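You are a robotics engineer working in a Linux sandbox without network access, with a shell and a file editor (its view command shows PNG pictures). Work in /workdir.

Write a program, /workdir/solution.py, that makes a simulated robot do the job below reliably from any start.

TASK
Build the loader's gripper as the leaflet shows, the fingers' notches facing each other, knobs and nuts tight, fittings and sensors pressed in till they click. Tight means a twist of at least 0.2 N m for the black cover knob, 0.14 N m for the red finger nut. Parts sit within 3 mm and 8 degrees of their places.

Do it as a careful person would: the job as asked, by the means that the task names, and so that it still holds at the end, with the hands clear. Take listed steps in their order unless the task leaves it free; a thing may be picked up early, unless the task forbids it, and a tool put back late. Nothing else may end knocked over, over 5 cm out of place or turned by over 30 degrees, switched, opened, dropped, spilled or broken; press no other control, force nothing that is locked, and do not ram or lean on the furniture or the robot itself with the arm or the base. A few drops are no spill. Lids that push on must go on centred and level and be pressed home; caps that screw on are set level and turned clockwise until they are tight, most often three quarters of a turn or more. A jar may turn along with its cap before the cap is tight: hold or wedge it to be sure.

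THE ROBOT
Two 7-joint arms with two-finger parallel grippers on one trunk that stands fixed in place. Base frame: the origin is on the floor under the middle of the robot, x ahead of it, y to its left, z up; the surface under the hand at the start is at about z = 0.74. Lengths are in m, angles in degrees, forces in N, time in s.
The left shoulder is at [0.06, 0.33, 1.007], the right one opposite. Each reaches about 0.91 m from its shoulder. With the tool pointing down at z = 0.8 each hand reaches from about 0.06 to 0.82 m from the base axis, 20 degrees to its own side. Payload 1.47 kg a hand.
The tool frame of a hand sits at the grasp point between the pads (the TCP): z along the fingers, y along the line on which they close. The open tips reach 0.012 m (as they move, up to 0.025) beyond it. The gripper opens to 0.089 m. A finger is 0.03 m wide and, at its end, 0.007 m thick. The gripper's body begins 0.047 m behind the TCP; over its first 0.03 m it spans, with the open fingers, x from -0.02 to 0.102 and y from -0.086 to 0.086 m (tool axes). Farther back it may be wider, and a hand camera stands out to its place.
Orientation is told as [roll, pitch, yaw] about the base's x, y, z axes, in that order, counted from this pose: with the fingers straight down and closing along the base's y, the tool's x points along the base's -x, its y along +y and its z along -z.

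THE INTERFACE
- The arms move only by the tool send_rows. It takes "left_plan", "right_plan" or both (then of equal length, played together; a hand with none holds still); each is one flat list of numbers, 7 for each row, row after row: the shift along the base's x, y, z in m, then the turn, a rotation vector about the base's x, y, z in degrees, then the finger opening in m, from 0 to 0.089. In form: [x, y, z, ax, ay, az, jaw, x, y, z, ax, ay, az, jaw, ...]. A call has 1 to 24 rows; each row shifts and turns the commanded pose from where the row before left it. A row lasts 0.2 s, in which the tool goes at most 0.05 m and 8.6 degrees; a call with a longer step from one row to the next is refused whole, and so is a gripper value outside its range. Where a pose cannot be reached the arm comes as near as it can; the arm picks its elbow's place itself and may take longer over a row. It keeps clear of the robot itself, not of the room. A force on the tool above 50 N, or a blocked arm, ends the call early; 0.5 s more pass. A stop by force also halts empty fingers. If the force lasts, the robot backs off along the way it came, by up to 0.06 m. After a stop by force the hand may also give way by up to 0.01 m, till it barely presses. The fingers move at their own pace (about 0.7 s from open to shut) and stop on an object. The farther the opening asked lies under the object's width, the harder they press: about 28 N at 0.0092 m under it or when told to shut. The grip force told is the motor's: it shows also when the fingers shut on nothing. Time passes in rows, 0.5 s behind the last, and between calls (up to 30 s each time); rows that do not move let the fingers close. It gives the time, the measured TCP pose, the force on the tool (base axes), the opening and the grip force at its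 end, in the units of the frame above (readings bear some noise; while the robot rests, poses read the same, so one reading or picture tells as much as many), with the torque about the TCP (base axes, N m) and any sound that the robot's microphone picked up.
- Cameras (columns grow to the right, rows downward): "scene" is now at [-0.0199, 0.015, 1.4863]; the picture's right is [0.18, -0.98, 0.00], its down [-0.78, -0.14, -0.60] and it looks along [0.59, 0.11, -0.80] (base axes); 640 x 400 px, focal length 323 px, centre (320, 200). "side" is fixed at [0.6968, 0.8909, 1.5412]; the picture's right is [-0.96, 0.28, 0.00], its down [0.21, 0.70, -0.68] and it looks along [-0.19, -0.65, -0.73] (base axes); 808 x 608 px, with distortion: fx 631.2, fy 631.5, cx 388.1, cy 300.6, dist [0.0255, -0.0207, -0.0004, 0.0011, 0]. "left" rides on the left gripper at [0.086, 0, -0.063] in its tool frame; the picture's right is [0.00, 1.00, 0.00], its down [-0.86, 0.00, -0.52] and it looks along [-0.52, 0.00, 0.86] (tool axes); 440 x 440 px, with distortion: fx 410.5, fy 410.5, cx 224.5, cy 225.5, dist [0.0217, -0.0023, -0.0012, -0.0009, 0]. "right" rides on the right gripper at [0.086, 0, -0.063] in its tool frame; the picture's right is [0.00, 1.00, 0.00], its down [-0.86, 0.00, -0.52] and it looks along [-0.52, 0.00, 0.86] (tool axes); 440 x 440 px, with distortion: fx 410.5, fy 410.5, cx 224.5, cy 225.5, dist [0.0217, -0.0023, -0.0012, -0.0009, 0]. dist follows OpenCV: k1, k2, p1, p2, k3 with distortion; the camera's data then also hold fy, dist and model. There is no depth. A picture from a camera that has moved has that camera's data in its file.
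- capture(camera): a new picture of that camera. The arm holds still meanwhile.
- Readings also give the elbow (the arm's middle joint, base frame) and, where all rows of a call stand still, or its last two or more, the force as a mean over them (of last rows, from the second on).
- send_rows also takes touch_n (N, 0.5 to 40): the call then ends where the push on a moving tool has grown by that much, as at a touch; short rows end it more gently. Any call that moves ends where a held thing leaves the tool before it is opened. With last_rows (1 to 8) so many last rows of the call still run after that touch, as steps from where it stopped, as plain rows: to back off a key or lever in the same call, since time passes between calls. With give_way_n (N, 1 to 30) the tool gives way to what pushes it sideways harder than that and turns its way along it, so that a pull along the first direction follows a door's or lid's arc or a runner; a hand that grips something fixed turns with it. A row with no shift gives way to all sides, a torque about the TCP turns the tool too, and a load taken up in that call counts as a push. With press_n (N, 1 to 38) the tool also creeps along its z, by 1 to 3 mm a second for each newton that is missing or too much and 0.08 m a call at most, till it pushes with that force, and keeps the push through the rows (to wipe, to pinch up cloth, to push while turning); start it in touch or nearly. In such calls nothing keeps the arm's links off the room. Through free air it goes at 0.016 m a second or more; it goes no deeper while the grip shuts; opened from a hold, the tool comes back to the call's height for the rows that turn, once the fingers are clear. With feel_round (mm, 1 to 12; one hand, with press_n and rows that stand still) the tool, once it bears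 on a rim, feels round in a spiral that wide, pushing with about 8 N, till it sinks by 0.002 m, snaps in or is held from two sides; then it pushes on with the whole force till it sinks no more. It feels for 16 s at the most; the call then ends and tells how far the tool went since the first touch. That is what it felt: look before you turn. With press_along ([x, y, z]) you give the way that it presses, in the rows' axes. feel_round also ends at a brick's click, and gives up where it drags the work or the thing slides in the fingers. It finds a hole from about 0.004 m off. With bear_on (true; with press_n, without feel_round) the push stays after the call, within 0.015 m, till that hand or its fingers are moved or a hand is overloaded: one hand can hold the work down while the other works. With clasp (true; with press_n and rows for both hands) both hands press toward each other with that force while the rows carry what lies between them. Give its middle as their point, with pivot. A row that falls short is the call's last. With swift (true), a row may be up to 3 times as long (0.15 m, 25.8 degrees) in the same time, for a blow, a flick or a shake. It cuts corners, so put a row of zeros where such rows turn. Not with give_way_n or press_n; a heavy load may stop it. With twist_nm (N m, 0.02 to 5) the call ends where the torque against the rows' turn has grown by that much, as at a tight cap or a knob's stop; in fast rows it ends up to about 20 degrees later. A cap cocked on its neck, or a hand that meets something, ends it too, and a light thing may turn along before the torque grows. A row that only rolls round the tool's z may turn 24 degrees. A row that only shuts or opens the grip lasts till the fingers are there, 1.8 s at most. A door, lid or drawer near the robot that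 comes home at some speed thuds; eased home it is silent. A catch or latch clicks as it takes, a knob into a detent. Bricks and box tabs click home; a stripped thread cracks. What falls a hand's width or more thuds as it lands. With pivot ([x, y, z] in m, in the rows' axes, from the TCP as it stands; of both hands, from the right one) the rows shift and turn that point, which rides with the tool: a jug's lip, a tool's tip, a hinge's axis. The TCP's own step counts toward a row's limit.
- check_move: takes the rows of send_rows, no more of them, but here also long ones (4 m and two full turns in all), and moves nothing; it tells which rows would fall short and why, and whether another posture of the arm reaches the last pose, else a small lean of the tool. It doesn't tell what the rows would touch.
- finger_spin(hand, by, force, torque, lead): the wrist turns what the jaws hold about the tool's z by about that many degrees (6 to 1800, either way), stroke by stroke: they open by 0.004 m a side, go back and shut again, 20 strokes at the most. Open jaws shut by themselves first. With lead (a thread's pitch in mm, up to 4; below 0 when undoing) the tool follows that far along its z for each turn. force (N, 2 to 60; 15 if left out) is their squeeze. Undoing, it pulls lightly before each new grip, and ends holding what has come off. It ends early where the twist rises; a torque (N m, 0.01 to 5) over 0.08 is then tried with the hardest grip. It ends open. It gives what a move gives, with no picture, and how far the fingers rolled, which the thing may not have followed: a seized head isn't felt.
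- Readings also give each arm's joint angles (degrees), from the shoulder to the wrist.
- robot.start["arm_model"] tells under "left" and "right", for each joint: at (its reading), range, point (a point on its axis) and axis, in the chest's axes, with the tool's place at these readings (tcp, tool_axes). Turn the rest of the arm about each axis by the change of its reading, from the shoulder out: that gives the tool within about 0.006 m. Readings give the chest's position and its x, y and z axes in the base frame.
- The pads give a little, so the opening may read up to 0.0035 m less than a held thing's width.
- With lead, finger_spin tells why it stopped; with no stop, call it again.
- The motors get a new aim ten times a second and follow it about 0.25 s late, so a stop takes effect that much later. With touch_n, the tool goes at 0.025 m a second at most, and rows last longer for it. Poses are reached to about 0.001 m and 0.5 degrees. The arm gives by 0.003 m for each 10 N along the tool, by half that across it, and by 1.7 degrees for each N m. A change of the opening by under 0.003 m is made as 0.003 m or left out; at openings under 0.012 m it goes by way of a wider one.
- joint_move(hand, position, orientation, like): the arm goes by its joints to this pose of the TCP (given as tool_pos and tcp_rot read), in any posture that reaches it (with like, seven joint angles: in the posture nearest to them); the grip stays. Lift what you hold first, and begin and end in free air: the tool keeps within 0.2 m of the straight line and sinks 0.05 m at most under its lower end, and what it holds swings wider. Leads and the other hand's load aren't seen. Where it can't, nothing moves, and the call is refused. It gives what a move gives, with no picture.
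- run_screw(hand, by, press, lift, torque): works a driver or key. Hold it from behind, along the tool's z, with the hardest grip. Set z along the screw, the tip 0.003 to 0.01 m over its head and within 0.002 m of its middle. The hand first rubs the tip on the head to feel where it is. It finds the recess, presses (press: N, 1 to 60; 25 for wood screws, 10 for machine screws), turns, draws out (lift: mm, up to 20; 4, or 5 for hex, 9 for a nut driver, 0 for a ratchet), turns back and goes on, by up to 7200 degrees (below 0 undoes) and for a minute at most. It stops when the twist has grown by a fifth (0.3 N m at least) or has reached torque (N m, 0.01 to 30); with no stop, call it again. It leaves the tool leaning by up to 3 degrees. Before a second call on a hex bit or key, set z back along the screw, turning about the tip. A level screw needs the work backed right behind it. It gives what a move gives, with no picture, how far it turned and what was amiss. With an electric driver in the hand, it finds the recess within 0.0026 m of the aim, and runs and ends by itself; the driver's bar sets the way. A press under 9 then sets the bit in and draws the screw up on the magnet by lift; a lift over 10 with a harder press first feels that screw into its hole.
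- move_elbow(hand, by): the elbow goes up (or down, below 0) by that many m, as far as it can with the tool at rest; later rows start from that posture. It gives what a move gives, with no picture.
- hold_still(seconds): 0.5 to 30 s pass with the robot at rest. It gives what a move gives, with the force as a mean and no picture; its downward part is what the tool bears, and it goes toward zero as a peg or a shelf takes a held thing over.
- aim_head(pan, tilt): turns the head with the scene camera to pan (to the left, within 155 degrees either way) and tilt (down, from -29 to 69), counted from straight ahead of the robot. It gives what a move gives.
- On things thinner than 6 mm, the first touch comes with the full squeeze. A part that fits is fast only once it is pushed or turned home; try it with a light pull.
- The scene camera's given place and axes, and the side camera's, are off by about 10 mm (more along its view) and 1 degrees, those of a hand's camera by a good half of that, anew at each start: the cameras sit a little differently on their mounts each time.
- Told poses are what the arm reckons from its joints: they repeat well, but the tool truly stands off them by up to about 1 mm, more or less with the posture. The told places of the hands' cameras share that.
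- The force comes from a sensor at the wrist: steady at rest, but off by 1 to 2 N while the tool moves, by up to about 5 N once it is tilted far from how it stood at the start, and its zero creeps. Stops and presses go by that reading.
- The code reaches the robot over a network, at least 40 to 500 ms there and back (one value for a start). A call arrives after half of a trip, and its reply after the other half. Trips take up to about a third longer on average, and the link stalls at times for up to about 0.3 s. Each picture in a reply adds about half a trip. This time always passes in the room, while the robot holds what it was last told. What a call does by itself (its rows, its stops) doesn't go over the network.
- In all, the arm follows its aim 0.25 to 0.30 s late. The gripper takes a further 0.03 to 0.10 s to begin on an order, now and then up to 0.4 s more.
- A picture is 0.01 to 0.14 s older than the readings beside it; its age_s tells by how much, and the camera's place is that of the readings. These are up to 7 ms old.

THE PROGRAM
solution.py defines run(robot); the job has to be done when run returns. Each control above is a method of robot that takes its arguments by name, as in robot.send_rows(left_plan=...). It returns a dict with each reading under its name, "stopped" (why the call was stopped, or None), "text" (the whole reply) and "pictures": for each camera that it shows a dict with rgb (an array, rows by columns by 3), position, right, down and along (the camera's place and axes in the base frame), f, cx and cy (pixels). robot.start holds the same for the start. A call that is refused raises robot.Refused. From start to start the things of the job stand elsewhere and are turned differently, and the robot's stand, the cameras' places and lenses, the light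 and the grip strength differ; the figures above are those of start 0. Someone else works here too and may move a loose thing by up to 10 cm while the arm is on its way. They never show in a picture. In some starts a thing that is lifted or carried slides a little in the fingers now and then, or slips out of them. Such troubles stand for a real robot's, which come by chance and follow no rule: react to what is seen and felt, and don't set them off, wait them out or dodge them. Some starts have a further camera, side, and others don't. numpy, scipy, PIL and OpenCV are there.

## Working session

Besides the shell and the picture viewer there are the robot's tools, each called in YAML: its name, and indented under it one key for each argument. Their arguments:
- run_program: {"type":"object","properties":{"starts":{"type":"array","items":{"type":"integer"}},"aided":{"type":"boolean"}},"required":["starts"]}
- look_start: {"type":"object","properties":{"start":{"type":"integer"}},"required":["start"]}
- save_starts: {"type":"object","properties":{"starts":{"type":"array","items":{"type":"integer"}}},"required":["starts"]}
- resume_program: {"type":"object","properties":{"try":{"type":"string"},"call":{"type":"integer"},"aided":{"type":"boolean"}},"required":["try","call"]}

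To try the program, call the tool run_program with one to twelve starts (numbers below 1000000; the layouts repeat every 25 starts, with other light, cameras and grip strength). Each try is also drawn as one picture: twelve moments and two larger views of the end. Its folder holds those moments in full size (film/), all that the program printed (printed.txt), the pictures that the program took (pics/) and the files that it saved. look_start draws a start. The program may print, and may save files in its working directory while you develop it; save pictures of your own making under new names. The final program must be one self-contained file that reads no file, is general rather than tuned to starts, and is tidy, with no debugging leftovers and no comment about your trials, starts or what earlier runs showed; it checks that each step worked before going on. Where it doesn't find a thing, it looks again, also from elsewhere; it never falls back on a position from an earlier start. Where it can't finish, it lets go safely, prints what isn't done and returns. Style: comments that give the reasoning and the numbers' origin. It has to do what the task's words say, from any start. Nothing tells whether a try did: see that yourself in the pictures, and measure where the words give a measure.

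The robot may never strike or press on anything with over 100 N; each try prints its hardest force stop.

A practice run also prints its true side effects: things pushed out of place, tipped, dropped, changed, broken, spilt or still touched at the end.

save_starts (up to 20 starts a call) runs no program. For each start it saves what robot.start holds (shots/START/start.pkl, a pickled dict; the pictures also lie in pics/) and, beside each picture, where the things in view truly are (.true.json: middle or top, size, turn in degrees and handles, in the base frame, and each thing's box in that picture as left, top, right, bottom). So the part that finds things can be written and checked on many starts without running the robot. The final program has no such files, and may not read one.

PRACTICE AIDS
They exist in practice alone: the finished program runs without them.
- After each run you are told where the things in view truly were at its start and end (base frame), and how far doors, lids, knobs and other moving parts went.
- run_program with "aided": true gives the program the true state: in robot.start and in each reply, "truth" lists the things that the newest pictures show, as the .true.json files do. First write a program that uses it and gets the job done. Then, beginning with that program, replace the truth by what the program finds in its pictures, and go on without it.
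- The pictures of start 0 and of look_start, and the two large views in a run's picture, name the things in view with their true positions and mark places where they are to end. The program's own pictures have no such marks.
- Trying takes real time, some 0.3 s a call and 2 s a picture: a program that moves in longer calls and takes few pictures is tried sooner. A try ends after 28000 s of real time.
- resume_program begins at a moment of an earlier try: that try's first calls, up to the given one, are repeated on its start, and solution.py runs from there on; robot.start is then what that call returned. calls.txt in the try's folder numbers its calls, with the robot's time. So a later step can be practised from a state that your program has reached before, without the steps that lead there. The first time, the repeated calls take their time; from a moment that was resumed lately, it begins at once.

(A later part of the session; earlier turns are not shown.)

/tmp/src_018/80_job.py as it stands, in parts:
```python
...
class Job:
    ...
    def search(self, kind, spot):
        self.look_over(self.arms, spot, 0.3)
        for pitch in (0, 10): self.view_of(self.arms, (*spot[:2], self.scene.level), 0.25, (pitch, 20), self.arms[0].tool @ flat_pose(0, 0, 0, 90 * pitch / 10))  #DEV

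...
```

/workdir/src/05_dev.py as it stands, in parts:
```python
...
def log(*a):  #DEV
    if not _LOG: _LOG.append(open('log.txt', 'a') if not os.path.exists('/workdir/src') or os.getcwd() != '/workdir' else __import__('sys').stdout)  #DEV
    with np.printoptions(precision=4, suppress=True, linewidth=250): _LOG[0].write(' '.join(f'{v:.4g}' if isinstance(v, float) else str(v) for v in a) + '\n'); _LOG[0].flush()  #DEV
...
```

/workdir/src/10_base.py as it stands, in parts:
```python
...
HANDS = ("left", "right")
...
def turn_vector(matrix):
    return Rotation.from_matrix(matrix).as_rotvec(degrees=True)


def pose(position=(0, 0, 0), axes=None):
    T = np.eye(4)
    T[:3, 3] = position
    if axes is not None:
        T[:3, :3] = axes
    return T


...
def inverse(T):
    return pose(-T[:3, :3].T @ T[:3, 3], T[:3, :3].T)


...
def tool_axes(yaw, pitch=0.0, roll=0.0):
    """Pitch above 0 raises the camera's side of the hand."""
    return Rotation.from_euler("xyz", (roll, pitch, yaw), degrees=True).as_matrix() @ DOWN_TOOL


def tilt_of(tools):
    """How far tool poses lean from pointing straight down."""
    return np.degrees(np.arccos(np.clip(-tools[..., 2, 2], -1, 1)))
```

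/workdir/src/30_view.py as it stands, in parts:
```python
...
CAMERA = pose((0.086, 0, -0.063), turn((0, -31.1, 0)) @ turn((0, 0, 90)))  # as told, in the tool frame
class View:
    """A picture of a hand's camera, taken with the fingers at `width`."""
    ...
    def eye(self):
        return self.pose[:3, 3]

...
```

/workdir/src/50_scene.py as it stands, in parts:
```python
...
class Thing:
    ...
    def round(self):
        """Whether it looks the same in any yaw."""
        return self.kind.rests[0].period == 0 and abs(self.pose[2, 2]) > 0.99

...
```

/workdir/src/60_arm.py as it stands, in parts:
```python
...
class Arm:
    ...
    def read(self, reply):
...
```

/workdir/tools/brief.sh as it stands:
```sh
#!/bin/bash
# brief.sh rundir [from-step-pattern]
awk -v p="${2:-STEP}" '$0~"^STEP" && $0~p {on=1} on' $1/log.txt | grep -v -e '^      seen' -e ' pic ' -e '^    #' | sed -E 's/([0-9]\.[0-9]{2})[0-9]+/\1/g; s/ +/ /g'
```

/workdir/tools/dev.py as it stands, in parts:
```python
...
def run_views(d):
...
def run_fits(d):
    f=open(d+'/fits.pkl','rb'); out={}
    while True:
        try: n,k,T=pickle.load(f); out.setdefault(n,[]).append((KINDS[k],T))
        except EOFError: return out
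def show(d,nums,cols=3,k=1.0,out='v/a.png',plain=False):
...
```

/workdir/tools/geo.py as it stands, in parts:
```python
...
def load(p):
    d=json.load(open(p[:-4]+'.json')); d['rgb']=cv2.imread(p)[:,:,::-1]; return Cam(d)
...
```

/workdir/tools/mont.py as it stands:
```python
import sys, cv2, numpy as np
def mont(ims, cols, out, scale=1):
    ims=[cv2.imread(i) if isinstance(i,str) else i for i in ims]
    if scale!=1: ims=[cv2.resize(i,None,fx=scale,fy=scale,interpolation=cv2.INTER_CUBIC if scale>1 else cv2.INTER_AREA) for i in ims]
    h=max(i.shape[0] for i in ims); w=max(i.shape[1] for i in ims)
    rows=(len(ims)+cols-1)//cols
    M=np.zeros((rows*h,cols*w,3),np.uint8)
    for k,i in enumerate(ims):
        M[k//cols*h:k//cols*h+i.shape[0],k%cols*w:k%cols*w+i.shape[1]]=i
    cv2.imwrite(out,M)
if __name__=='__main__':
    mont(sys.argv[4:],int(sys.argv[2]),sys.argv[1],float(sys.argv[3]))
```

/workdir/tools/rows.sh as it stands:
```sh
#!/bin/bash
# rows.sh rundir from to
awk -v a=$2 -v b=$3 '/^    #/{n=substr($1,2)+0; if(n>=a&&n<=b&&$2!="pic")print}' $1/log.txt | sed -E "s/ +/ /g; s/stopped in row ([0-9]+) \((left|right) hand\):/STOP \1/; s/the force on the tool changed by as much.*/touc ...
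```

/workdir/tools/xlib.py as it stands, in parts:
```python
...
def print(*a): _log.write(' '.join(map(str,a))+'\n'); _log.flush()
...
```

```bash
cd /workdir && bash tools/brief.sh runs/021_start98 "STEP 11" | grep -v error | cut -c1-170 | head -70
```

```text
STEP 11 right nut at #557 call 556 real 1068
 plan left 0.51 0 [0.61 0.09 0.82] 0.03
 pregrasp nut 0.69 [0.24 0.04 0. ] 0
 load nut 0.71 [-0.32 -0.07 -0.02 ] [-0.00 0.00 0. ]
 free nut 0.20 0.74 [ 4.96 -0.03 -2.37] [-0.00 4.87 0.00] SLID
 load nut 0.74 [ 4.96 -0.03 -2.37] [-0.00 4.87 0.00]
 rack 0.83 [0.00 0.25 0. ] at [-1.96 -0.26 0. ]
 free nut 0.70 0.72 [ 0.86 -0.02 -0.74] [-0.00 -0.19 -0.00] 
 load nut 0.70 [ 0.03 -0.12 0.04] [-0.00 0.00 -0.00 ]
 left 4 [-1.29 -0.23 -0. ] 13.97 [-0.1 -0.2 1. ]
 left 10 [-0.81 0.36 -0. ] 13.87 [-0.5 -0.3 0.7]
 left 12 [-0.72 0.74 -0. ] 13.97 [-0.3 -0.4 1.3]
 free nut 0.70 0.74 [ 1.04 0.08 -1.00] [-0.00 -0.01 -0.00] 
 load nut 0.70 [ 0.06 -0.01 0.03] [ 0.00 -0.00 -0.00]
 rack 0.83 [0.04 0.09 0. ] at [-1.94 -0.10 0. ]
 free nut 0.69 0.72 [ 1.19 0.10 -1.19] [-0.00 0.27 -0.00] 
 load nut 0.69 [ 0.02 -0.01 0.00] [-0.00 -0.00 0.00]
 left 4 [-1.53 -0.07 -0. ] 14.03 [ 0. -0.3 1. ]
 left 10 [-0.76 0.03 -0. ] 13.83 [ 0.2 -0.5 1. ]
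 left 12 [-0.68 0.32 -0. ] 13.83 [-0.2 -0.3 1.1]
 free nut 0.71 0.74 [ 0.85 0.10 -0.93] [-0.00 0.35 -0.00] 
 load nut 0.71 [ 0.04 -0.00 0.01 ] [-0. -0.01 -0. ]
 rack 0.84 [-0.01 -0.00 0. ] at [-1.97 -0.09 0. ]
 free nut 0.72 0.73 [ 1.26 0.10 -1.31] [ 0.00 0.82 -0.00] 
 load nut 0.72 [ 0.00 0.00 -0.01] [ 0.00 -0.00 -0.00]
 left 4 [-1.30 0.26 -0. ] 13.65 [ 0.4 -0.8 0.8]
 left 10 [ 0.17 0.38 -0. ] 13.65 [-0.2 -0.3 0.6]
 left 12 [ 0.09 0.09 -0. ] 13.65 [ 0.1 -0.4 0.9]
 free nut 0.72 0.73 [ 0.77 0.10 -0.90] [-0.00 0.28 -0.00] 
 load nut 0.72 [-0.00 0.00 -0.02] [ 0.00 -0.00 -0. ]
 rack 0.85 [-0.02 0.01 -0. ] at [-1.90 0.00 -0. ]
 free nut 0.72 0.73 [ 0.96 0.09 -1.05] [ 0.00 0.76 -0.00] 
 load nut 0.72 [ 0.00 0.00 -0.00] [ 0.00 -0.00 -0.00]
 left 4 [-1.70 -0.06 -0. ] 13.52 [ 0.3 -0.5 0.8]
 left 10 [-0.35 0.30 -0. ] 13.32 [ 0. -0.3 0.4]
 left 12 [-0.01 0.00 -0. ] 13.32 [ 0.2 -0.6 1.1]
 free nut 0.72 0.73 [ 0.95 0.10 -1.04] [-0. 0.61 -0.00] 
 load nut 0.72 [-0.00 0.00 -0.01 ] [ 0.00 -0.00 -0. ]
 rack 0.84 [0.02 0.00 0. ] at [-1.85 0.12 0. ]
 free nut 0.72 0.73 [ 0.73 0.07 -0.84] [-0.00 0.98 -0.00] 
 load nut 0.72 [ 0.01 -0.02 0.00 ] [-0.00 -0.00 -0.00]
 left 4 [-1.31 -0.03 -0. ] 13.74 [ 0.3 -0.3 0.7]
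 left 10 [ 0.02 0.33 -0. ] 13.64 [ 0. -0.1 0.4]
 left 12 [-0.37 -0.39 -0. ] 13.74 [-0.5 0.2 0.4]
 free nut 0.72 0.72 [ 0.66 0.10 -0.81] [-0.00 0.72 -0.00] 
 load nut 0.72 [-0.00 0.01 -0.01 ] [ 0.00 -0.00 0.00]
 rack 0.85 [-0.00 0.01 -0. ] at [-1.75 0.18 0. ]
 free nut 0.73 0.73 [ 0.82 0.09 -0.91] [-0.00 1.01 -0.00] 
 load nut 0.73 [ 0.00 -0.00 -0.00] [ 0.00 -0.00 -0.00]
 left 4 [-1.30 0.08 -0. ] 13.75 [ 0.3 -0.6 0.2]
 left 10 [-0.19 0.31 -0. ] 13.55 [ 0. -0.1 0.3]
 left 12 [-0.63 0.22 -0. ] 13.55 [-0.3 -0.2 0.8]
TROUBLE the right nut does not go in 
 HUNT nut 0.02 merit 0.77 [ 291.87 -105.83 748.20] from [ 294.84 -110.45 752.46 ] tipped 1.71 [635, 638, 640] [0.82 0.84 0.78]
 plan left 0.14 0 [0.62 0.09 0.82] 0.03
 pregrasp nut 0.67 [0.29 0.08 0. ] 0
 load nut 0.70 [0.15 0.22 0.00] [-0.00 -0.00 0.00]
 free nut 0.69 0.72 [ 0.03 -0.16 -0.28] [-0.00 0.51 -0.00] 
 load nut 0.69 [-0.05 -0.17 -0.07] [-0.00 -0.00 -0. ]
 rack 0.83 [-0.16 -0.06 -0. ] at [-1.71 0.24 -0. ]
 free nut 0.69 0.71 [ 0.44 -0.17 -0.50] [-0.00 0.93 -0.00] 
 load nut 0.69 [-0.00 -0.15 -0.01] [-0.00 -0.00 -0. ]
 left 4 [-0.43 0.24 -0. ] 6.24 [ 0.6 -0.1 0.4]
 twists [0.19 0.25] 0 height 0.69 8
 rack 0.55 [-0.03 -0.05 -0. ] at [-2.00 0.23 -0. ]
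 centring -2.00
 rack 0.37 [ 0.00 -0.00 0. ] at [ 1.12 -0.19 0. ]
 centring 1.12
 rack 0.18 [ 0.02 -0.05 0. ] at [3.89 0.00 0.00]
 centring 3.89
```

```bash
cd /workdir && awk '/twists \[0.19 0.25/{on=1} on' runs/021_start98/log.txt | grep -v -E "^    #.* joints " | head -64 | sed -E 's/([0-9]\.[0-9]{2})[0-9]+/\1/g; s/ +/ /g' | cut -c1-170; python3 - <<'E'
import pickle
s=pickle.load(open('/workdir/shots/0/start.pkl','rb'))
print(s['arm_model']['left']['range'])
E
```

```text
 twists [0.19 0.25] 0 height 0.69 8
 #706 pic left
 error [-0.52 0.18 0.03] [ 0.01 -0.01 -0.01] (np.float64(0.82), 311)
 rack 0.55 [-0.03 -0.05 -0. ] at [-2.00 0.23 -0. ]
 centring -2.00
 #707 t=1363.5 l 1 [619.5 99.4 851.7] [0.1, 0.0, 150.0] e [-0.3 -0. 0. ] F [ 0.1 -0.6 0.5] Mz 0.01 w 0.02 [ 27 32 -6 92 4 56 -10]
 #708 t=1365.1 l 3 [619.8 97.4 851.7] [0.1, 0.0, 150.2] e [-0. -0. 0.] F [-1.3 1.2 0.5] Mz 0.1 w 0.02 [ 28 33 -6 91 4 56 -10]
 #709 t=1366.4 l 1 [619.8 97.3 851.7] [0.1, 0.0, 150.2] e [-0. -0.1 0. ] F [-0.2 -0.4 0.2] Mz -0.01 w 0.03 [ 28 33 -6 91 4 56 -10]
 #710 pic left
 error [-0.56 0.17 0.14] [ 0.01 -0.01 -0.02] (np.float64(0.82), 323)
 rack 0.37 [ 0.00 -0.00 0. ] at [ 1.12 -0.19 0. ]
 centring 1.12
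 #711 t=1369.0 l 1 [619.7 97.3 851.8] [0.1, 0.0, 150.2] e [-0.1 -0.1 0.1] F [-0.3 -0.3 0.1] Mz 0 w 0.02 [ 27 33 -6 91 4 56 -10]
 #712 t=1370.3 l 2 [619.4 97.8 851.8] [0.1, 0.0, 150.1] e [-0.4 -0.7 0.1] F [ 0. -1.4 0.8] Mz -0.01 w 0.02 [ 27 33 -6 91 4 56 -10]
 #713 t=1371.7 l 1 [619.6 98.2 851.8] [0.1, 0.0, 150.1] e [-0.2 -0.3 0.1] F [-0.3 -0.4 0.4] Mz 0 w 0.03 [ 27 33 -6 91 4 56 -10]
 #714 pic left
 error [-0.43 0.20 0.03] [ 0.01 -0.01 -0.01] (np.float64(0.81), 319)
 rack 0.18 [ 0.02 -0.05 0. ] at [3.89 0.00 0.00]
 centring 3.89
 #715 t=1374.1 l 1 [619.7 98.1 851.8] [0.2, 0.0, 150.1] e [-0.1 -0.4 0.2] F [-0.2 -0.4 0.4] Mz 0 w 0.02 [ 27 33 -6 91 4 56 -10]
 #716 t=1375.8 l 4 [619.5 101.1 851.8] [0.3, 0.1, 150.1] e [-0.3 -1.3 0.2] F [ 0.5 -2.8 0.2] Mz 0 w 0.02 [ 27 32 -6 92 4 56 -10]
 #717 t=1377.2 l 1 [619.7 102.7 851.6] [0.2, 0.0, 150.1] e [-0.1 0.3 -0. ] F [-0.2 -0.6 0.2] Mz 0.01 w 0.03 [ 27 32 -6 92 4 56 -10]
 #718 t=1378.9 l 4 [619.4 102.7 896.8] [0.2, 0.0, 150.2] e [-0.4 0.3 0.2] F [ 0.2 -0.3 0. ] Mz 0.01 w 0.03 [ 27 29 -6 89 4 62 -10]
 #719 pic left
 error [-0.37 0.10 -0.14] [ 0.00 -0.03 -0.00] (np.float64(0.80), 497)
 rack 0 [1408117.46 4608199.05 78.54] at [3.89 0.00 0.00]
 sits right nut 0 [0. 0. 0.] [-0. -0. 0.]
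TROUBLE there is no room to look from 
TROUBLE there is no room to look from 
 #726 t=1388.4 l 1 [619.4 102.5 896.7] [0.2, 0.0, 150.1] e [ 0. -0.1 0. ] F [ 0.3 -0.2 0.2] Mz 0.01 w 0.08 [ 27 29 -6 89 4 62 -10]
TROUBLE there is no room to look from 
TROUBLE there is no room to look from 
TROUBLE there is no room to look from 
TROUBLE there is no room to look from 
TROUBLE there is no room to look from 
[[-175.0, 175.0], [-116.0, 118.0], [-175.0, 175.0], [-3.0, 181.0], [-175.0, 175.0], [-95.0, 178.0], [-175.0, 175.0]]
```

```bash
cd /workdir && cat > /tmp/t.py <<'E'
exec(open('/workdir/tools/dev.py').read())
d='runs/021_start82'
F=run_fits(d); print([n for n in F if 235<n<280])
show(d,[160,244,248,275],cols=2,k=1.2)
E
python3 /tmp/t.py; bash tools/rows.sh runs/021_start82 240 256 160
```

```text
[244, 248, 257, 261, 263, 271, 275]
 #241 t=380.8 r 1 [388.2 252.3 864.2] [-0.3, 31.0, -120.4] e [0.3 1.1 -0. ] F [0. 0.7 0.3] Mz -0.03 w 0.0408 j7=3 
 #242 t=382.0 r joints [60. 46. 0. 85. -1. 31. -4.] [410.6 285.8 799.7] [2.5, 18.2, -113.9] e [0.7 0.6 -0.1] F [-0.2 0.3 0.1] Mz -0.02 w 0.0408 j7=-2 
 #243 t=383.6 r joints [61. 63. -0. 48. -0. 69. -14.] [408.3 286.5 799.8] [0.1, 0.1, -105.1] e [-0.1 -0. 0.3] F [0. -0.3 0.2] Mz 0.01 w 0.0408 j7=-13 
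 #245 t=384.7 r 2 [410.9 281.4 780.8] [0.1, 0.0, -105.2] e [-0.6 1. -0.7] F [-0.1 -0.2 0.2] Mz 0 w 0.0408 j7=-14 
 #246 t=386.7 r 7 {'touch_n': 5} [409. 285.3 769.4] [0.1, 0.0, -105.2] e [-0.5 0.7 -0.1] F [0.2 -0.3 0.1] Mz 0.01 w 0.0408 j7=-13 
 #247 t=387.7 r 1 [409. 285.3 769.3] [0.1, 0.1, -105.2] e [-0.5 0.7 -0.2] F [0.2 -0.2 0.1] Mz 0.01 w 0.0269 j7=-13 
 #249 t=388.6 l joints [-28. -44. -8. 148. 15. 50. -42.] [379.6 500.1 1061.5] [0.0, 31.1, -180.0] e [-0.3 -0.4 -0.4] F [1. -0.2 -0.1] Mz 0.03 w 0.0887 j7=-41 
 #250 t=389.6 r 1 [408.7 285.9 768.9] [0.1, 0.1, -105.2] e [-0.9 1.4 -0.5] F [0.2 -0.1 0.1] Mz 0.01 w 0.0343 j7=-13 
 #251 t=390.8 r 3 [408.4 285.2 808. ] [0.1, 0.0, -105.2] e [-1.2 0.7 -1.4] F [0.1 0. -0.5] Mz 0.02 w 0.0343 j7=-13 
 #252 t=392.0 r 3 [408.4 286.1 848.2] [0.1, 0.0, -105.2] e [-1.2 1.6 -1.2] F [0.1 -0.3 -0.2] Mz 0 w 0.0343 j7=-13 
 #253 t=392.8 r joints [60. 58. 2. 47. -2. 74. -13.] [408.6 286.3 848.6] [0.1, 0.1, -105.2] e [0.2 0.2 0.4] F [0. 0.1 0. ] Mz 0 w 0.0343 j7=-13 
 #254 t=394.3 r 1 [408.6 286.3 848.6] [0.1, 0.1, -105.2] e [0.2 0.2 0.4] F [0. 0.2 0.1] Mz 0 w 0.0884 j7=-13 
 #255 t=396.1 r joints [61. 36. 0. 97. -1. 22. -2.] [397.3 273. 846.9] [1.5, 25.2, -116.6] e [-0.5 0.4 -0.3] F [-0.4 0.4 0. ] Mz -0.02 w 0.0884 j7=-1 
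 #256 t=397.2 r joints [61. 31. -0. 109. -0. 9. 1.] [388.7 250.3 847.6] [0.3, 30.9, -119.9] e [0.5 -0.4 0.4] F [0. 0.4 -0.1] Mz -0.01 w 0.0884 j7=2 
```

View /workdir/v/a.png

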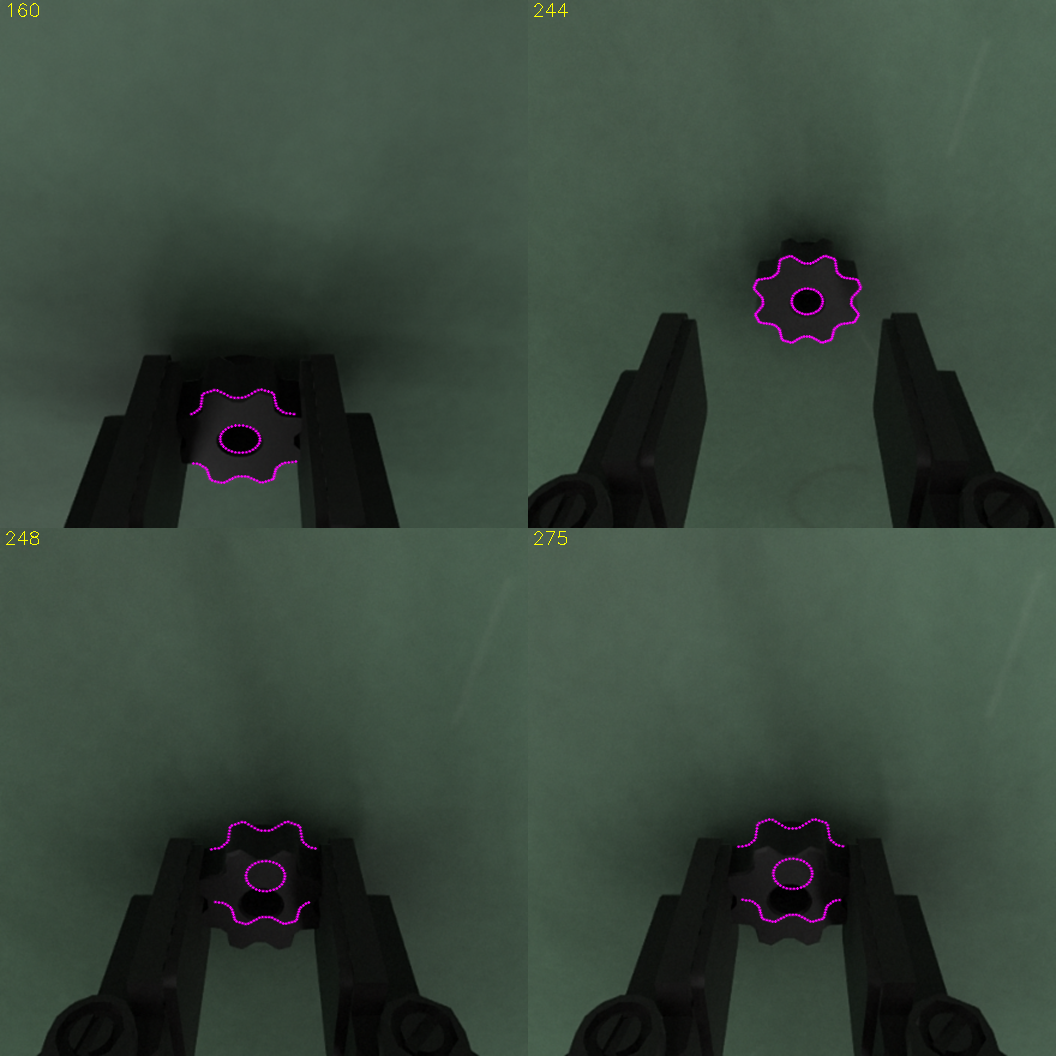

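```bash
cd /workdir && cat > /tmp/t.py <<'E'
exec(open('/workdir/tools/dev.py').read())
d='runs/021_start82'
F=run_fits(d)
for v in run_views(d):
    if 225<v.number<280 or 150<v.number<162:
        j=json.load(open(v.file[:-4]+'.json'))
        print(v.number,os.path.basename(v.file),v.tool[:3,3]*1000,round(tilt_of(v.tool),2),j.get('age_s'),[(k.name,T[:3,3]*1000) for k,T in F.get(v.number,[])])
E
python3 /tmp/t.py; bash tools/rows.sh runs/021_start82 266 276 160;  bash tools/rows.sh runs/021_start82 153 160 160; grep -E "^(24[2-8]) " runs/021_start82/calls.txt | cut -c1-250
```

```text
152 176_left.png [548.163 355.071 864.651] 31.08 0.047 []
156 181_left.png [588.846 355.336 799.809] 0.27 0.025 [('knob', array([588.415, 354.751, 740.03 ]))]
160 185_left.png [589.547 354.681 769.8  ] 0.27 0.045 [('knob', array([588.254, 354.819, 740.131]))]
227 259_left.png [619.031  47.731 869.458] 0.24 0.021 [('body', array([619.547, -49.996, 740.247])), ('knob', array([619.557,  48.009, 794.019]))]
240 273_right.png [387.284 257.606 865.246] 31.08 0.028 []
244 277_right.png [405.997 291.685 796.912] 0.16 0.023 [('knob', array([408.978, 285.535, 740.03 ]))]
248 282_right.png [406.827 289.679 766.445] 0.14 0.033 [('knob', array([408.112, 290.938, 737.076]))]
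257 291_right.png [388.475 254.561 849.171] 30.91 0.035 [('body', array([619.895, -49.854, 740.03 ]))]
261 295_right.png [416.233 263.413 852.224] 0.16 0.02 [('body', array([619.895, -49.854, 740.03 ]))]
263 298_right.png [381.761 284.136 852.321] 0.2 0.036 [('body', array([619.895, -49.854, 740.03 ]))]
267 302_right.png [387.184 256.475 866.57 ] 31.05 0.044 []
271 306_right.png [405.072 291.447 796.742] 0.22 0.031 [('knob', array([405.758, 286.687, 740.03 ]))]
275 310_right.png [404.948 290.162 767.523] 0.23 0.017 [('knob', array([406.295, 291.936, 738.032]))]
 #266 t=420.2 r joints [61. 29. -1. 109. -1. 11. 2.] [385.1 251.9 864.6] [0.3, 31.0, -119.9] e [-0.5 0.3 0.3] F [-0.1 0.7 0.1] Mz -0.04 w 0.0884 j7=1 
 #268 t=421.9 r 1 [385.7 252.5 864.6] [0.3, 31.0, -119.9] e [0.1 0.9 0.3] F [-0.1 0.3 0.3] Mz -0.02 w 0.0405 j7=1 
 #269 t=423.1 r joints [62. 45. -1. 85. 0. 31. -5.] [402.8 287.4 800.4] [2.3, 18.5, -114.2] e [-1. 0.1 -0.1] F [0. 0.3 0.1] Mz 0.01 w 0.0401 j7=-3 
 #270 t=424.6 r joints [61. 62. -0. 49. -0. 69. -12.] [405.6 287.3 799.1] [0.2, 0.0, -106.8] e [-0.3 0.3 -0.4] F [0. 0.2 0.2] Mz 0.01 w 0.0401 j7=-11 
 #272 t=425.8 r 2 [406.9 283.1 781.9] [0.2, 0.0, -106.9] e [0.3 0.9 0.4] F [-0.2 -0.5 -0.2] Mz 0.02 w 0.0405 j7=-12 
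 #273 t=427.8 r 7 {'touch_n': 5} [404.9 286.7 769. ] [0.2, 0.0, -106.9] e [-0.6 0.9 -0.5] F [-0.1 -0.2 0.1] Mz 0.01 w 0.0401 j7=-11 
 #274 t=429.0 r 1 [404.9 286.8 769.3] [0.2, 0.0, -106.4] e [-0.6 1. -0.2] F [0.1 0. 0.3] Mz 0.01 w 0.0269 j7=-12 
 #276 t=429.9 l joints [-28. -44. -8. 148. 15. 50. -41.] [380. 500.7 1061.8] [0.0, 31.1, -180.0] e [0.4 0.6 0.3] F [0.9 -0.2 -0.4] Mz 0.01 w 0.0887 j7=-42 
 #153 t=228.7 l 1 [548.1 355.1 864.3] [-0.2, 31.0, 179.9] e [-0.1 0.1 0. ] F [1.1 -0.3 -0.1] Mz 0.02 w 0.0405 j7=-21 
 #154 t=229.8 l joints [-3. 17. 2. 132. 12. 16. -9.] [579.6 337. 800.3] [4.7, 15.6, -176.2] e [-0.1 0. -0. ] F [0.3 0.1 0.1] Mz 0 w 0.0405 j7=-9 
 #155 t=231.1 l joints [-3. 24. -0. 114. -0. 41. 6.] [588.6 355.5 799.9] [-0.2, 0.1, -171.6] e [0.5 0.4 0.4] F [-0.3 -0.2 0. ] Mz -0.01 w 0.0405 j7=6 
 #157 t=232.2 l 2 [587.1 354.2 780.9] [-0.2, 0.0, -171.7] e [-0.5 -0.4 -0.5] F [0. 0. 0.] Mz 0 w 0.0405 j7=6 
 #158 t=234.2 l 7 {'touch_n': 5} [589.3 355. 769.8] [-0.2, 0.1, -171.7] e [0.4 -0.2 0.4] F [-0.1 0. -0.1] Mz 0 w 0.0405 j7=6 
 #159 t=235.2 l 1 [589.3 355. 769.7] [-0.2, 0.1, -171.7] e [0.4 -0.2 0.3] F [0. 0. -0.1] Mz 0 w 0.0269 j7=6 
242 383.6 s joint_move
243 383.6 s capture
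244 384.7 s send_rows
245 386.7 s send_rows
246 387.7 s send_rows
247 387.8 s capture
248 388.6 s joint_move
```

```bash
cd /workdir && cat > /tmp/t.py <<'E'
exec(open('/workdir/tools/dev.py').read())
import re
def diffs(d,show=False):
    last={}; out={}
    recs={}
    f=open(d+'/views.pkl','rb')
    while True:
        try: r=pickle.load(f); recs[r['n']]=r
        except EOFError: break
    off={'l':np.zeros(3),'r':np.zeros(3)}
    for l in open(d+'/log.txt'):
        m=re.match(r'\s+#(\d+) t=\S+ ([lr]) .*?\[\s*([-\d.]+)\s+([-\d.]+)\s+([-\d.]+)\s*\] \[([-\d.]+), ([-\d.]+), ([-\d.]+)\] e',l)
        if m: last[m.group(2)]=np.array(m.groups()[2:],float); continue
        m=re.match(r'\s+#(\d+) pic (\w)',l)
        if m and m.group(2) in last:
            h=m.group(2); r=recs[int(m.group(1))]; T=r['told']@inverse(CAMERA); v=last.pop(h)
            dd=T[:3,3]*1000-v[:3]; raw=dd+off[h]; off[h]=off[h]+0.15*dd
            out.setdefault(h,[]).append(np.r_[int(m.group(1)),raw,raw@T[:3,:3],T[:3,3]*1000,v[3:]])
    return {h:np.array(a) for h,a in out.items()}
if len(sys.argv)>1:
    o=diffs(sys.argv[1])
    np.set_printoptions(precision=1)
    print(o[sys.argv[2]][:int(sys.argv[3])])
else:
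  for d in sorted(glob.glob('runs/02[01]_*')):
    o=diffs(d); print(d,*[f"{h} base {a[:,1:4].mean(0).round(1)} sd {a[:,1:4].std(0).max():.1f} tool {a[:,4:7].mean(0).round(1)} sd {a[:,4:7].std(0).max():.1f}" for h,a in sorted(o.items())])
E
python3 /tmp/t.py; python3 /tmp/t.py runs/021_start82 r 26
```

```text
runs/020_start50 l base [ 0.2 -0.6 -0.5] sd 0.3 tool [0.2 0.4 0.5] sd 0.5 r base [ 0.5 -0.5 -0.2] sd 0.4 tool [-0.1  0.3  0.2] sd 0.6
runs/020_start51 l base [-0.4  0.1 -0.4] sd 0.4 tool [-0.1  0.   0.3] sd 0.5 r base [-0.4 -0.2 -0.2] sd 0.4 tool [-0.1 -0.2  0. ] sd 0.5
runs/020_start54 l base [ 0.   0.3 -0.4] sd 0.3 tool [-0.2 -0.1  0.3] sd 0.3 r base [-0.1  0.4 -0.2] sd 0.4 tool [ 0.  -0.3  0.1] sd 0.4
runs/020_start65 l base [-0.4 -0.1 -0.6] sd 0.9 tool [-0.3  0.2  0.5] sd 1.0 r base [-0.5 -0.4 -0.3] sd 0.4 tool [-0.4  0.2  0.1] sd 0.5
runs/020_start70 l base [-0.1  0.3 -0.3] sd 0.3 tool [-0.3 -0.3  0.2] sd 0.3 r base [-0.3  0.2 -0.2] sd 0.5 tool [-0.3 -0.2  0.1] sd 0.5
runs/020_start71 l base [-0.2  0.  -0.3] sd 0.3 tool [-0.1  0.   0.3] sd 0.4 r base [-0.3 -0.3 -0.2] sd 0.5 tool [-0.2  0.1 -0. ] sd 0.6
runs/020_start73 l base [-0.  -0.5 -0.4] sd 0.4 tool [0.1 0.3 0.4] sd 0.4 r base [ 0.2 -0.6 -0.2] sd 0.4 tool [-0.1  0.4  0.1] sd 0.5
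runs/020_start74 l base [-0.3  0.2 -0.5] sd 0.3 tool [-0.2  0.1  0.4] sd 0.4 r base [-0.5  0.2 -0.3] sd 0.4 tool [-0.1 -0.1  0.1] sd 0.6
runs/021_start75 l base [-0.5 -0.4 -0.5] sd 0.3 tool [-0.1  0.4  0.4] sd 0.5 r base [-0.4 -0.5 -0.1] sd 0.3 tool [-0.2  0.1 -0.1] sd 0.5
runs/021_start76 l base [-0.1 -0.4 -0.5] sd 0.4 tool [0.1 0.2 0.4] sd 0.5 r base [ 0.1 -0.4 -0.3] sd 0.3 tool [-0.   0.2  0.3] sd 0.4
runs/021_start77 l base [-0.3 -0.1 -0.1] sd 0.3 tool [-0.1  0.1  0.1] sd 0.4 r base [-0.8 -0.7 -3.5] sd 1.1 tool [-2.2  0.1  3.2] sd 0.4
runs/021_start78 l base [ 0.4  0.2 -0.4] sd 0.3 tool [ 0.1 -0.2  0.5] sd 0.3 r base [ 0.3  0.6 -0.2] sd 0.3 tool [ 0.4 -0.2  0.3] sd 0.5
runs/021_start79 l base [ 0.2 -0.6 -0.5] sd 0.4 tool [0.2 0.3 0.5] sd 0.5 r base [ 0.6 -0.5 -0.2] sd 0.3 tool [0.2 0.6 0.3] sd 0.5
runs/021_start80 l base [ 0.2 -0.4 -0.3] sd 0.5 tool [0.2 0.1 0.3] sd 0.5 r base [ 0.4 -0.2 -0.1] sd 0.3 tool [0.1 0.3 0.2] sd 0.4
runs/021_start81 l base [-0.3 -0.2 -0.7] sd 1.0 tool [-0.   0.2  0.6] sd 1.1 r base [-0.2 -0.4 -0.3] sd 0.3 tool [-0.1  0.1  0.2] sd 0.4
runs/021_start82 l base [ 0.1 -0.3 -0.2] sd 0.2 tool [0.2 0.2 0.2] sd 0.3 r base [ 2.6  2.8 -2.5] sd 4.4 tool [6.5 0.2 4.1] sd 0.4
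runs/021_start90 l base [ 0.2 -0.5 -0.3] sd 0.4 tool [0.3 0.3 0.3] sd 0.4 r base [ 0.4 -0.4 -0.2] sd 0.3 tool [0.1 0.2 0.2] sd 0.5
runs/021_start95 l base [-0.2  0.2 -0.4] sd 0.3 tool [-0.1 -0.1  0.4] sd 0.3 r base [-0.5 -0.1 -0.2] sd 0.3 tool [-0.  -0.3 -0. ] sd 0.6
runs/021_start96 l base [-0.3  0.2 -0.5] sd 0.3 tool [-0.2  0.   0.4] sd 0.5 r base [-0.5  0.2 -0.3] sd 0.6 tool [-0.1 -0.3  0.1] sd 0.7
runs/021_start98 l base [ 0.4 -0.2 -0.4] sd 0.3 tool [0.3 0.1 0.5] sd 0.4 r base [ 0.6 -0.2 -0.4] sd 0.5 tool [0.3 0.4 0.5] sd 0.5
[[  17.     8.2   -0.    -0.3    6.9    0.1    4.5  387.3 -500.2 1061.5   -0.4   31.   179.8]
 [  20.     7.6   -0.3   -0.3    6.3    0.3    4.1  715.  -501.2 1061.4    0.2   31.   180. ]
 [  22.     7.7   -0.3   -0.2    6.5    0.3    4.1  714.4 -281.  1061.2    0.    31.1  180. ]
 [  24.     7.6    1.4    0.     6.6   -1.4    3.9  714.   -59.4 1061.8    0.2   31.  -179.9]
 [  26.     8.    -0.1    0.2    6.9    0.1    4.   383.8  -59.9 1061.5    0.1   31.1 -179.9]
 [  28.     7.6   -0.4   -0.1    6.5    0.4    4.   382.5 -280.4 1061.6   -0.3   30.9  179.9]
 [  30.     8.    -0.4   -1.     6.9    0.4    4.3  609.3  -48.6 1016.2    0.    25.1  179.8]
 [  32.     3.     6.1   -4.2    6.3    0.2    4.8  631.9  -14.3  922.4    0.2    5.2 -114.9]
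 [  34.     3.    -6.4   -3.3    6.7   -0.     3.9  632.7  -82.   923.     0.1    4.8  115. ]
 [ 240.     3.9    6.4   -0.     6.4    0.1    3.9  387.3  257.6  865.2   -0.3   31.  -120.4]
 [ 244.     2.2    6.    -3.9    6.3    0.6    3.9  406.   291.7  796.9    0.1    0.1 -105.1]
 [ 248.     2.     5.9   -4.3    6.3    0.4    4.3  406.8  289.7  766.4    0.1    0.1 -105.2]
 [ 257.     3.7    6.5   -0.3    6.2   -0.1    4.1  388.5  254.6  849.2    0.3   30.9 -119.9]
 [ 261.     3.5   -5.9   -3.7    6.9   -0.     3.7  416.2  263.4  852.2    0.1    0.   120.1]
 [ 263.    -6.6   -0.4   -3.9    6.6   -0.4    3.9  381.8  284.1  852.3    0.1   -0.1    0. ]
 [ 267.     4.3    5.8   -0.3    6.     0.8    3.9  387.2  256.5  866.6    0.3   31.  -119.9]
 [ 271.     2.     6.1   -4.3    6.4    0.2    4.3  405.1  291.4  796.7    0.2    0.  -106.8]
 [ 275.     2.5    5.9   -4.1    6.4    0.7    4.1  404.9  290.2  767.5    0.2    0.  -106.4]
 [ 284.     3.9    5.7   -0.6    5.6    0.5    4.1  386.3  254.9  849.9    0.    30.9 -119.9]
 [ 288.    -6.7   -0.2   -4.     6.7   -0.2    4.   380.3  283.7  852.    -0.1    0.    -0.1]
 [ 290.     4.6   -5.    -4.1    6.8    0.3    4.1  420.5  267.9  852.7   -0.1   -0.1  135. ]
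 [ 294.     4.1    6.1   -0.1    6.2    0.4    3.9  385.7  257.1  866.8    0.2   30.9 -120. ]
 [ 298.     1.9    6.4   -4.     6.7   -0.1    4.   403.5  291.9  797.4    0.    -0.1 -107.1]
 [ 302.     2.2    6.1   -4.3    6.5    0.3    4.3  403.7  290.8  767.3    0.1   -0.1 -107.2]
 [ 324.     4.     6.2   -0.2    6.3    0.4    4.   385.7  254.7  850.2    0.    31.1 -120. ]
 [ 328.     3.6   -6.    -3.7    7.    -0.1    3.7  412.9  263.9  852.3    0.2    0.2  120. ]]
```

save_starts:
  starts: [82,77,87,92,97,102,107,112,117,122]

```text
shots/82: start.pkl, pics/000_scene.true.json, pics/000_right.true.json, pics/000_left.true.json, pics/000_side.true.json
shots/77: start.pkl, pics/000_scene.true.json, pics/000_right.true.json, pics/000_left.true.json, pics/000_side.true.json
shots/87: start.pkl, pics/000_scene.true.json, pics/000_right.true.json, pics/000_left.true.json, pics/000_side.true.json
shots/92: start.pkl, pics/000_scene.true.json, pics/000_right.true.json, pics/000_left.true.json, pics/000_side.true.json
shots/97: start.pkl, pics/000_scene.true.json, pics/000_right.true.json, pics/000_left.true.json, pics/000_side.true.json
shots/102: start.pkl, pics/000_scene.true.json, pics/000_right.true.json, pics/000_left.true.json, pics/000_side.true.json
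shots/107: start.pkl, pics/000_scene.true.json, pics/000_right.true.json, pics/000_left.true.json, pics/000_side.true.json
shots/112: start.pkl, pics/000_scene.true.json, pics/000_right.true.json, pics/000_left.true.json, pics/000_side.true.json
shots/117: start.pkl, pics/000_scene.true.json, pics/000_right.true.json, pics/000_left.true.json, pics/000_side.true.json
shots/122: start.pkl, pics/000_scene.true.json, pics/000_right.true.json, pics/000_left.true.json, pics/000_side.true.json
```

```bash
cd /workdir && cat > /tmp/t3.py <<'E'
exec(open('/workdir/tools/dev.py').read())
np.set_printoptions(precision=1)
first=True
for n in sorted(int(os.path.basename(d)) for d in glob.glob('shots/*')):
    s=pickle.load(open(f'shots/{n}/start.pkl','rb')); row=[]
    if first: print(list(s), {k:v for k,v in s['pictures']['right'].items() if k!='rgb'}); first=False
    for h in HANDS:
        v=View(s['pictures'][h],np.eye(4),0.089); r,p,y=s[h+'_tcp_rot']; T=pose(s[h+'_tool_pos'],tool_axes(y,p,r))
        D=inverse(T)@v.told; row+=[(D[:3,3]-CAMERA[:3,3])*1000,turn_vector(D[:3,:3]@CAMERA[:3,:3].T),int(v.focal[0]),v.rgb.shape[:2]]
    print(n,*row,np.array(s['chest position'])*1000)
E
python3 /tmp/t3.py
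```

```text
['stopped', 'text', 't', 'left_tool_pos', 'left_tcp_rot', 'left_contact_force', 'left_moment', 'left_gripper_width', 'left_finger_force', 'left_joint angles', 'left_elbow', 'right_tool_pos', 'right_tcp_rot', 'right_contact_force', 'right_moment', 'right_gripper_width', 'right_finger_force', 'right_joint angles', 'right_elbow', 'chest position', 'chest axes', 'head pan, tilt', 'pictures', 'arm_model'] {'position': array([ 0.4, -0.1,  1.1]), 'right': array([-0.,  1., -0.]), 'down': array([0.9, 0. , 0.5]), 'along': array([ 0.5, -0. , -0.9]), 'f': 410.5, 'cx': 224.5, 'cy': 225.5, 'fy': 410.5, 'dist': array([ 0., -0., -0., -0.,  0.]), 'model': 'radial', 'age_s': 0.035}
0 [-0.3 -0.1  0.3] [0.  0.1 0. ] 410 (440, 440) [-0.2 -0.2  0.1] [ 0.  0. -0.] 410 (440, 440) [   0.    -0.1 1007.2]
1 [ 0.1 -0.5  0.5] [ 0.1 -0.  -0. ] 410 (440, 440) [-0.2 -0.3  0.2] [ 0.1 -0.  -0. ] 410 (440, 440) [   0.    -0.1 1007. ]
2 [0.4 0.1 0.3] [ 0.1  0.  -0. ] 410 (440, 440) [ 0.7 -0.1  0.1] [0.1 0.  0. ] 410 (440, 440) [   0.   -0. 1007.]
3 [-0.1 -0.5  0.6] [-0.  -0.1 -0.1] 410 (440, 440) [-0.2  0.3  0.4] [-0.  -0.1  0. ] 410 (440, 440) [   0.1   -0.  1007.1]
4 [0.7 0.1 0.5] [-0.  -0.2  0. ] 410 (440, 440) [ 1.1 -0.1  0.3] [-0.  -0.2 -0. ] 410 (440, 440) [  -0.1    0.1 1007. ]
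5 [ 0.7 -0.4  0.4] [ 0.1 -0.  -0. ] 410 (440, 440) [ 0.8 -0.2  0.3] [ 0.1 -0.   0. ] 410 (440, 440) [   0.1   -0.1 1007.1]
6 [0.4 0.3 0.4] [-0.1  0.  -0. ] 410 (440, 440) [0.9 0.5 0.1] [-0.  0.  0.] 410 (440, 440) [   0.1    0.  1007. ]
7 [ 0.7 -0.1  0. ] [ 0.  -0.1  0. ] 410 (440, 440) [ 0.1 -0.1  1.1] [ 0.  -0.   0.1] 410 (440, 440) [   0.    -0.  1006.9]
8 [ 0.1  0.4 -0.2] [ 0.  -0.1 -0. ] 410 (440, 440) [0.1 0.5 0.2] [ 0.1 -0.1  0. ] 410 (440, 440) [  -0.   -0. 1007.]
9 [ 0.2 -0.2  0.5] [-0.  -0.1  0. ] 410 (440, 440) [-0.  -0.6  0.2] [ 0.  -0.1 -0. ] 410 (440, 440) [   0.2    0.1 1007. ]
10 [0.3 0.3 0.3] [-0.  -0.1 -0. ] 410 (440, 440) [0.5 0.5 0.1] [-0.  -0.1  0.1] 410 (440, 440) [   0.    -0.1 1007.1]
11 [-0.1 -0.4  0.7] [-0.  -0.1  0.1] 410 (440, 440) [ 0.2 -0.3  0.7] [-0. -0.  0.] 410 (440, 440) [   0.1    0.  1006.9]
12 [ 0.6 -0.1  0.1] [ 0.  -0.1 -0. ] 410 (440, 440) [0.8 0.  0.2] [-0.  -0.1 -0. ] 410 (440, 440) [   0.1    0.1 1007. ]
13 [-0.  -0.1  0.1] [ 0.1 -0.1  0. ] 410 (440, 440) [-0.3  0.1  0.3] [ 0.1 -0.1  0.1] 410 (440, 440) [   0.1   -0.1 1007. ]
14 [-0.3  0.1  0.4] [ 0.  -0.1  0. ] 410 (440, 440) [-0.2  0.4  0.4] [ 0.  -0.1  0. ] 410 (440, 440) [  -0.     0.1 1006.9]
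15 [ 0.5 -0.4  0.5] [ 0. -0. -0.] 410 (440, 440) [-0.1 -0.5  0.4] [0. 0. 0.] 410 (440, 440) [  -0.    -0.1 1007. ]
16 [-0.2 -0.3  0.2] [-0.1  0.  -0. ] 410 (440, 440) [-0.2 -0.1  0. ] [-0.  0.  0.] 410 (440, 440) [  -0.2    0.  1006.8]
17 [ 0.1 -0.5  0.6] [ 0.  0. -0.] 410 (440, 440) [-0.1 -0.3  0.2] [-0. -0. -0.] 410 (440, 440) [   0.1    0.2 1007.2]
18 [0.  0.4 0.4] [-0.   0.   0.1] 410 (440, 440) [0.3 0.5 0.3] [-0.1  0.   0.1] 410 (440, 440) [   0.    -0.1 1006.8]
19 [ 0.3 -0.4  0.4] [ 0. -0.  0.] 410 (440, 440) [-0.2 -0.6  0.2] [0.  0.1 0. ] 410 (440, 440) [  -0.     0.1 1007.1]
20 [0.2 0.  0.4] [ 0.  -0.   0.1] 410 (440, 440) [ 0.3 -0.2  0.2] [-0.  -0.1  0.1] 410 (440, 440) [  -0.     0.1 1007.1]
21 [-0.1 -0.1  0.5] [-0.  -0.   0.1] 410 (440, 440) [-0.7 -0.2  0.2] [-0.  -0.   0.1] 410 (440, 440) [   0.2   -0.  1007. ]
22 [0.2 0.2 0.3] [-0.   0.   0.1] 410 (440, 440) [0.9 0.1 0.2] [0.  0.1 0. ] 410 (440, 440) [   0.     0.  1006.9]
23 [ 0.5 -0.3  0.6] [ 0.  -0.1  0. ] 410 (440, 440) [-0.  -0.7  0.3] [ 0. -0.  0.] 410 (440, 440) [   0.1   -0.2 1006.9]
24 [ 0.1 -0.9  0.5] [-0.1  0.  -0.1] 410 (440, 440) [-0.3 -0.5  0.3] [-0.1 -0.  -0. ] 410 (440, 440) [   0.     0.1 1007. ]
25 [0.2 0.6 0.2] [-0.1  0.  -0.1] 410 (440, 440) [0.5 0.6 0.2] [-0.1 -0.1 -0.1] 410 (440, 440) [   0.1    0.1 1006.9]
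26 [0.3 0.4 0.4] [-0.1  0.   0. ] 410 (440, 440) [ 0.7  0.  -0.1] [-0.   0.   0.1] 410 (440, 440) [   0.1    0.  1007. ]
27 [ 0.2 -0.6  0.6] [ 0.  -0.1 -0.1] 410 (440, 440) [-0.3 -0.3  0.3] [ 0.  -0.1 -0. ] 410 (440, 440) [  -0.     0.  1006.9]
28 [0.3 0.4 0.3] [ 0.  -0.  -0.1] 410 (440, 440) [0.6 0.4 0.3] [ 0.1 -0.1 -0.1] 410 (440, 440) [   0.1    0.1 1007. ]
29 [0.3 0.1 0.5] [ 0. -0.  0.] 410 (440, 440) [0.6 0.1 0.5] [ 0.1 -0.   0. ] 410 (440, 440) [   0.   -0. 1007.]
77 [ 0.3 -0.1  0.4] [-0.  0. -0.] 410 (440, 440) [-1.7 -0.3  3.4] [-0.1  0.1  0. ] 410 (440, 440) [   0.2    0.  1007.1]
82 [ 0.3 -0.3  0.4] [-0.1 -0.  -0. ] 410 (440, 440) [ 6.5 -0.2  4. ] [-0.1 -0.  -0. ] 410 (440, 440) [  -0.     0.  1006.9]
87 [-0.   0.1  0.5] [ 0.1  0.1 -0.1] 410 (440, 440) [-0.4  0.2 -0.1] [ 0.1  0.  -0.1] 410 (440, 440) [   0.1    0.1 1006.8]
92 [ 0.4 -0.2  0.5] [-0.  -0.1 -0. ] 410 (440, 440) [-0.  -0.4  0.2] [ 0.  -0.1 -0. ] 410 (440, 440) [   0.     0.  1006.9]
97 [ 0.6 -0.6  0.6] [-0. -0.  0.] 410 (440, 440) [-0.  -0.4  0.4] [-0.  -0.1 -0. ] 410 (440, 440) [  -0.     0.  1007.1]
102 [ 0.4 -0.3  0.6] [-0.  -0.1 -0. ] 410 (440, 440) [ 0.3 -0.6  0.3] [ 0.  -0.1 -0. ] 410 (440, 440) [   0.    -0.1 1007. ]
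107 [-0.3 -0.4  0.1] [-0.  -0.1 -0. ] 410 (440, 440) [-0.4 -0.2  0.2] [-0.1 -0.1 -0. ] 410 (440, 440) [  -0.1   -0.1 1007. ]
112 [ 0.1 -0.5  0.2] [ 0.  -0.1 -0. ] 410 (440, 440) [-0.6 -0.4  0.4] [ 0.1 -0.  -0.1] 410 (440, 440) [  -0.1    0.1 1007. ]
117 [ 0.6 -0.4  0.7] [-0.1 -0.1  0. ] 410 (440, 440) [ 0.9 -0.7  0.6] [-0.1 -0.   0. ] 410 (440, 440) [  -0.1    0.1 1006.9]
122 [1.4 0.2 1.3] [-0.1  0.1 -0.1] 410 (440, 440) [0.1 0.7 0.5] [-0.1  0.1  0. ] 410 (440, 440) [   0.    -0.1 1007.1]
```

```bash
cd /workdir && python3 - <<'E'
import re,glob,numpy as np
rows=[];ref=[]
for f in glob.glob('runs/01[5-9]_*/log.txt')+glob.glob('runs/02*/log.txt'):
    for l in open(f):
        m=re.search(r' w \S+ \[([-\d\s]+)\]',l)
        if m and l.startswith('    #'):
            j=[int(x) for x in m.group(1).split()]
            if len(j)==7: rows.append(j+[int('joints' in l),int('out of reach' in l or 'itself' in l)])
        if l.startswith('joint_move refused'): ref.append((f[5:17],re.sub(r'(\.\d)\d+',r'\1',re.sub(r'\s+',' ',l))[19:190]))
R=np.array(rows)
for lo in range(-50,100,10):
    s=R[(R[:,1]>=lo)&(R[:,1]<lo+10)&(R[:,7]==1)]
    if len(s): print('j2',lo,len(s),'j1 max',np.sort(s[:,0])[-5:],'min',s[:,0].min())
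seen=set()
for r in ref:
    if r[0] not in seen: print(r); seen.add(r[0])
E
```

```text
j2 -50 969 j1 max [40 41 41 41 41] min -41
j2 -40 373 j1 max [41 41 42 42 44] min -39
j2 -30 605 j1 max [43 43 43 44 44] min -38
j2 -20 525 j1 max [55 56 58 59 59] min -41
j2 -10 888 j1 max [54 59 59 73 78] min -45
j2 0 898 j1 max [ 78  79  83 101 124] min -54
j2 10 1219 j1 max [63 63 63 64 65] min -68
j2 20 1659 j1 max [64 66 72 72 73] min -62
j2 30 1459 j1 max [70 70 71 75 76] min -74
j2 40 1108 j1 max [80 80 80 80 83] min -74
j2 50 541 j1 max [72 73 74 82 85] min -73
j2 60 137 j1 max [72 73 74 82 84] min -74
j2 70 13 j1 max [45 45 66 76 77] min -40
j2 80 1 j1 max [47] min 47
('021_start77/', 'left [ 0.3 -0.2 0.7] [ 0. 60. -160.8] [ 89.4 65.9 -19.9 60.7 -43.3 72.3 118.8] it found no way there; nothing moved ')
```

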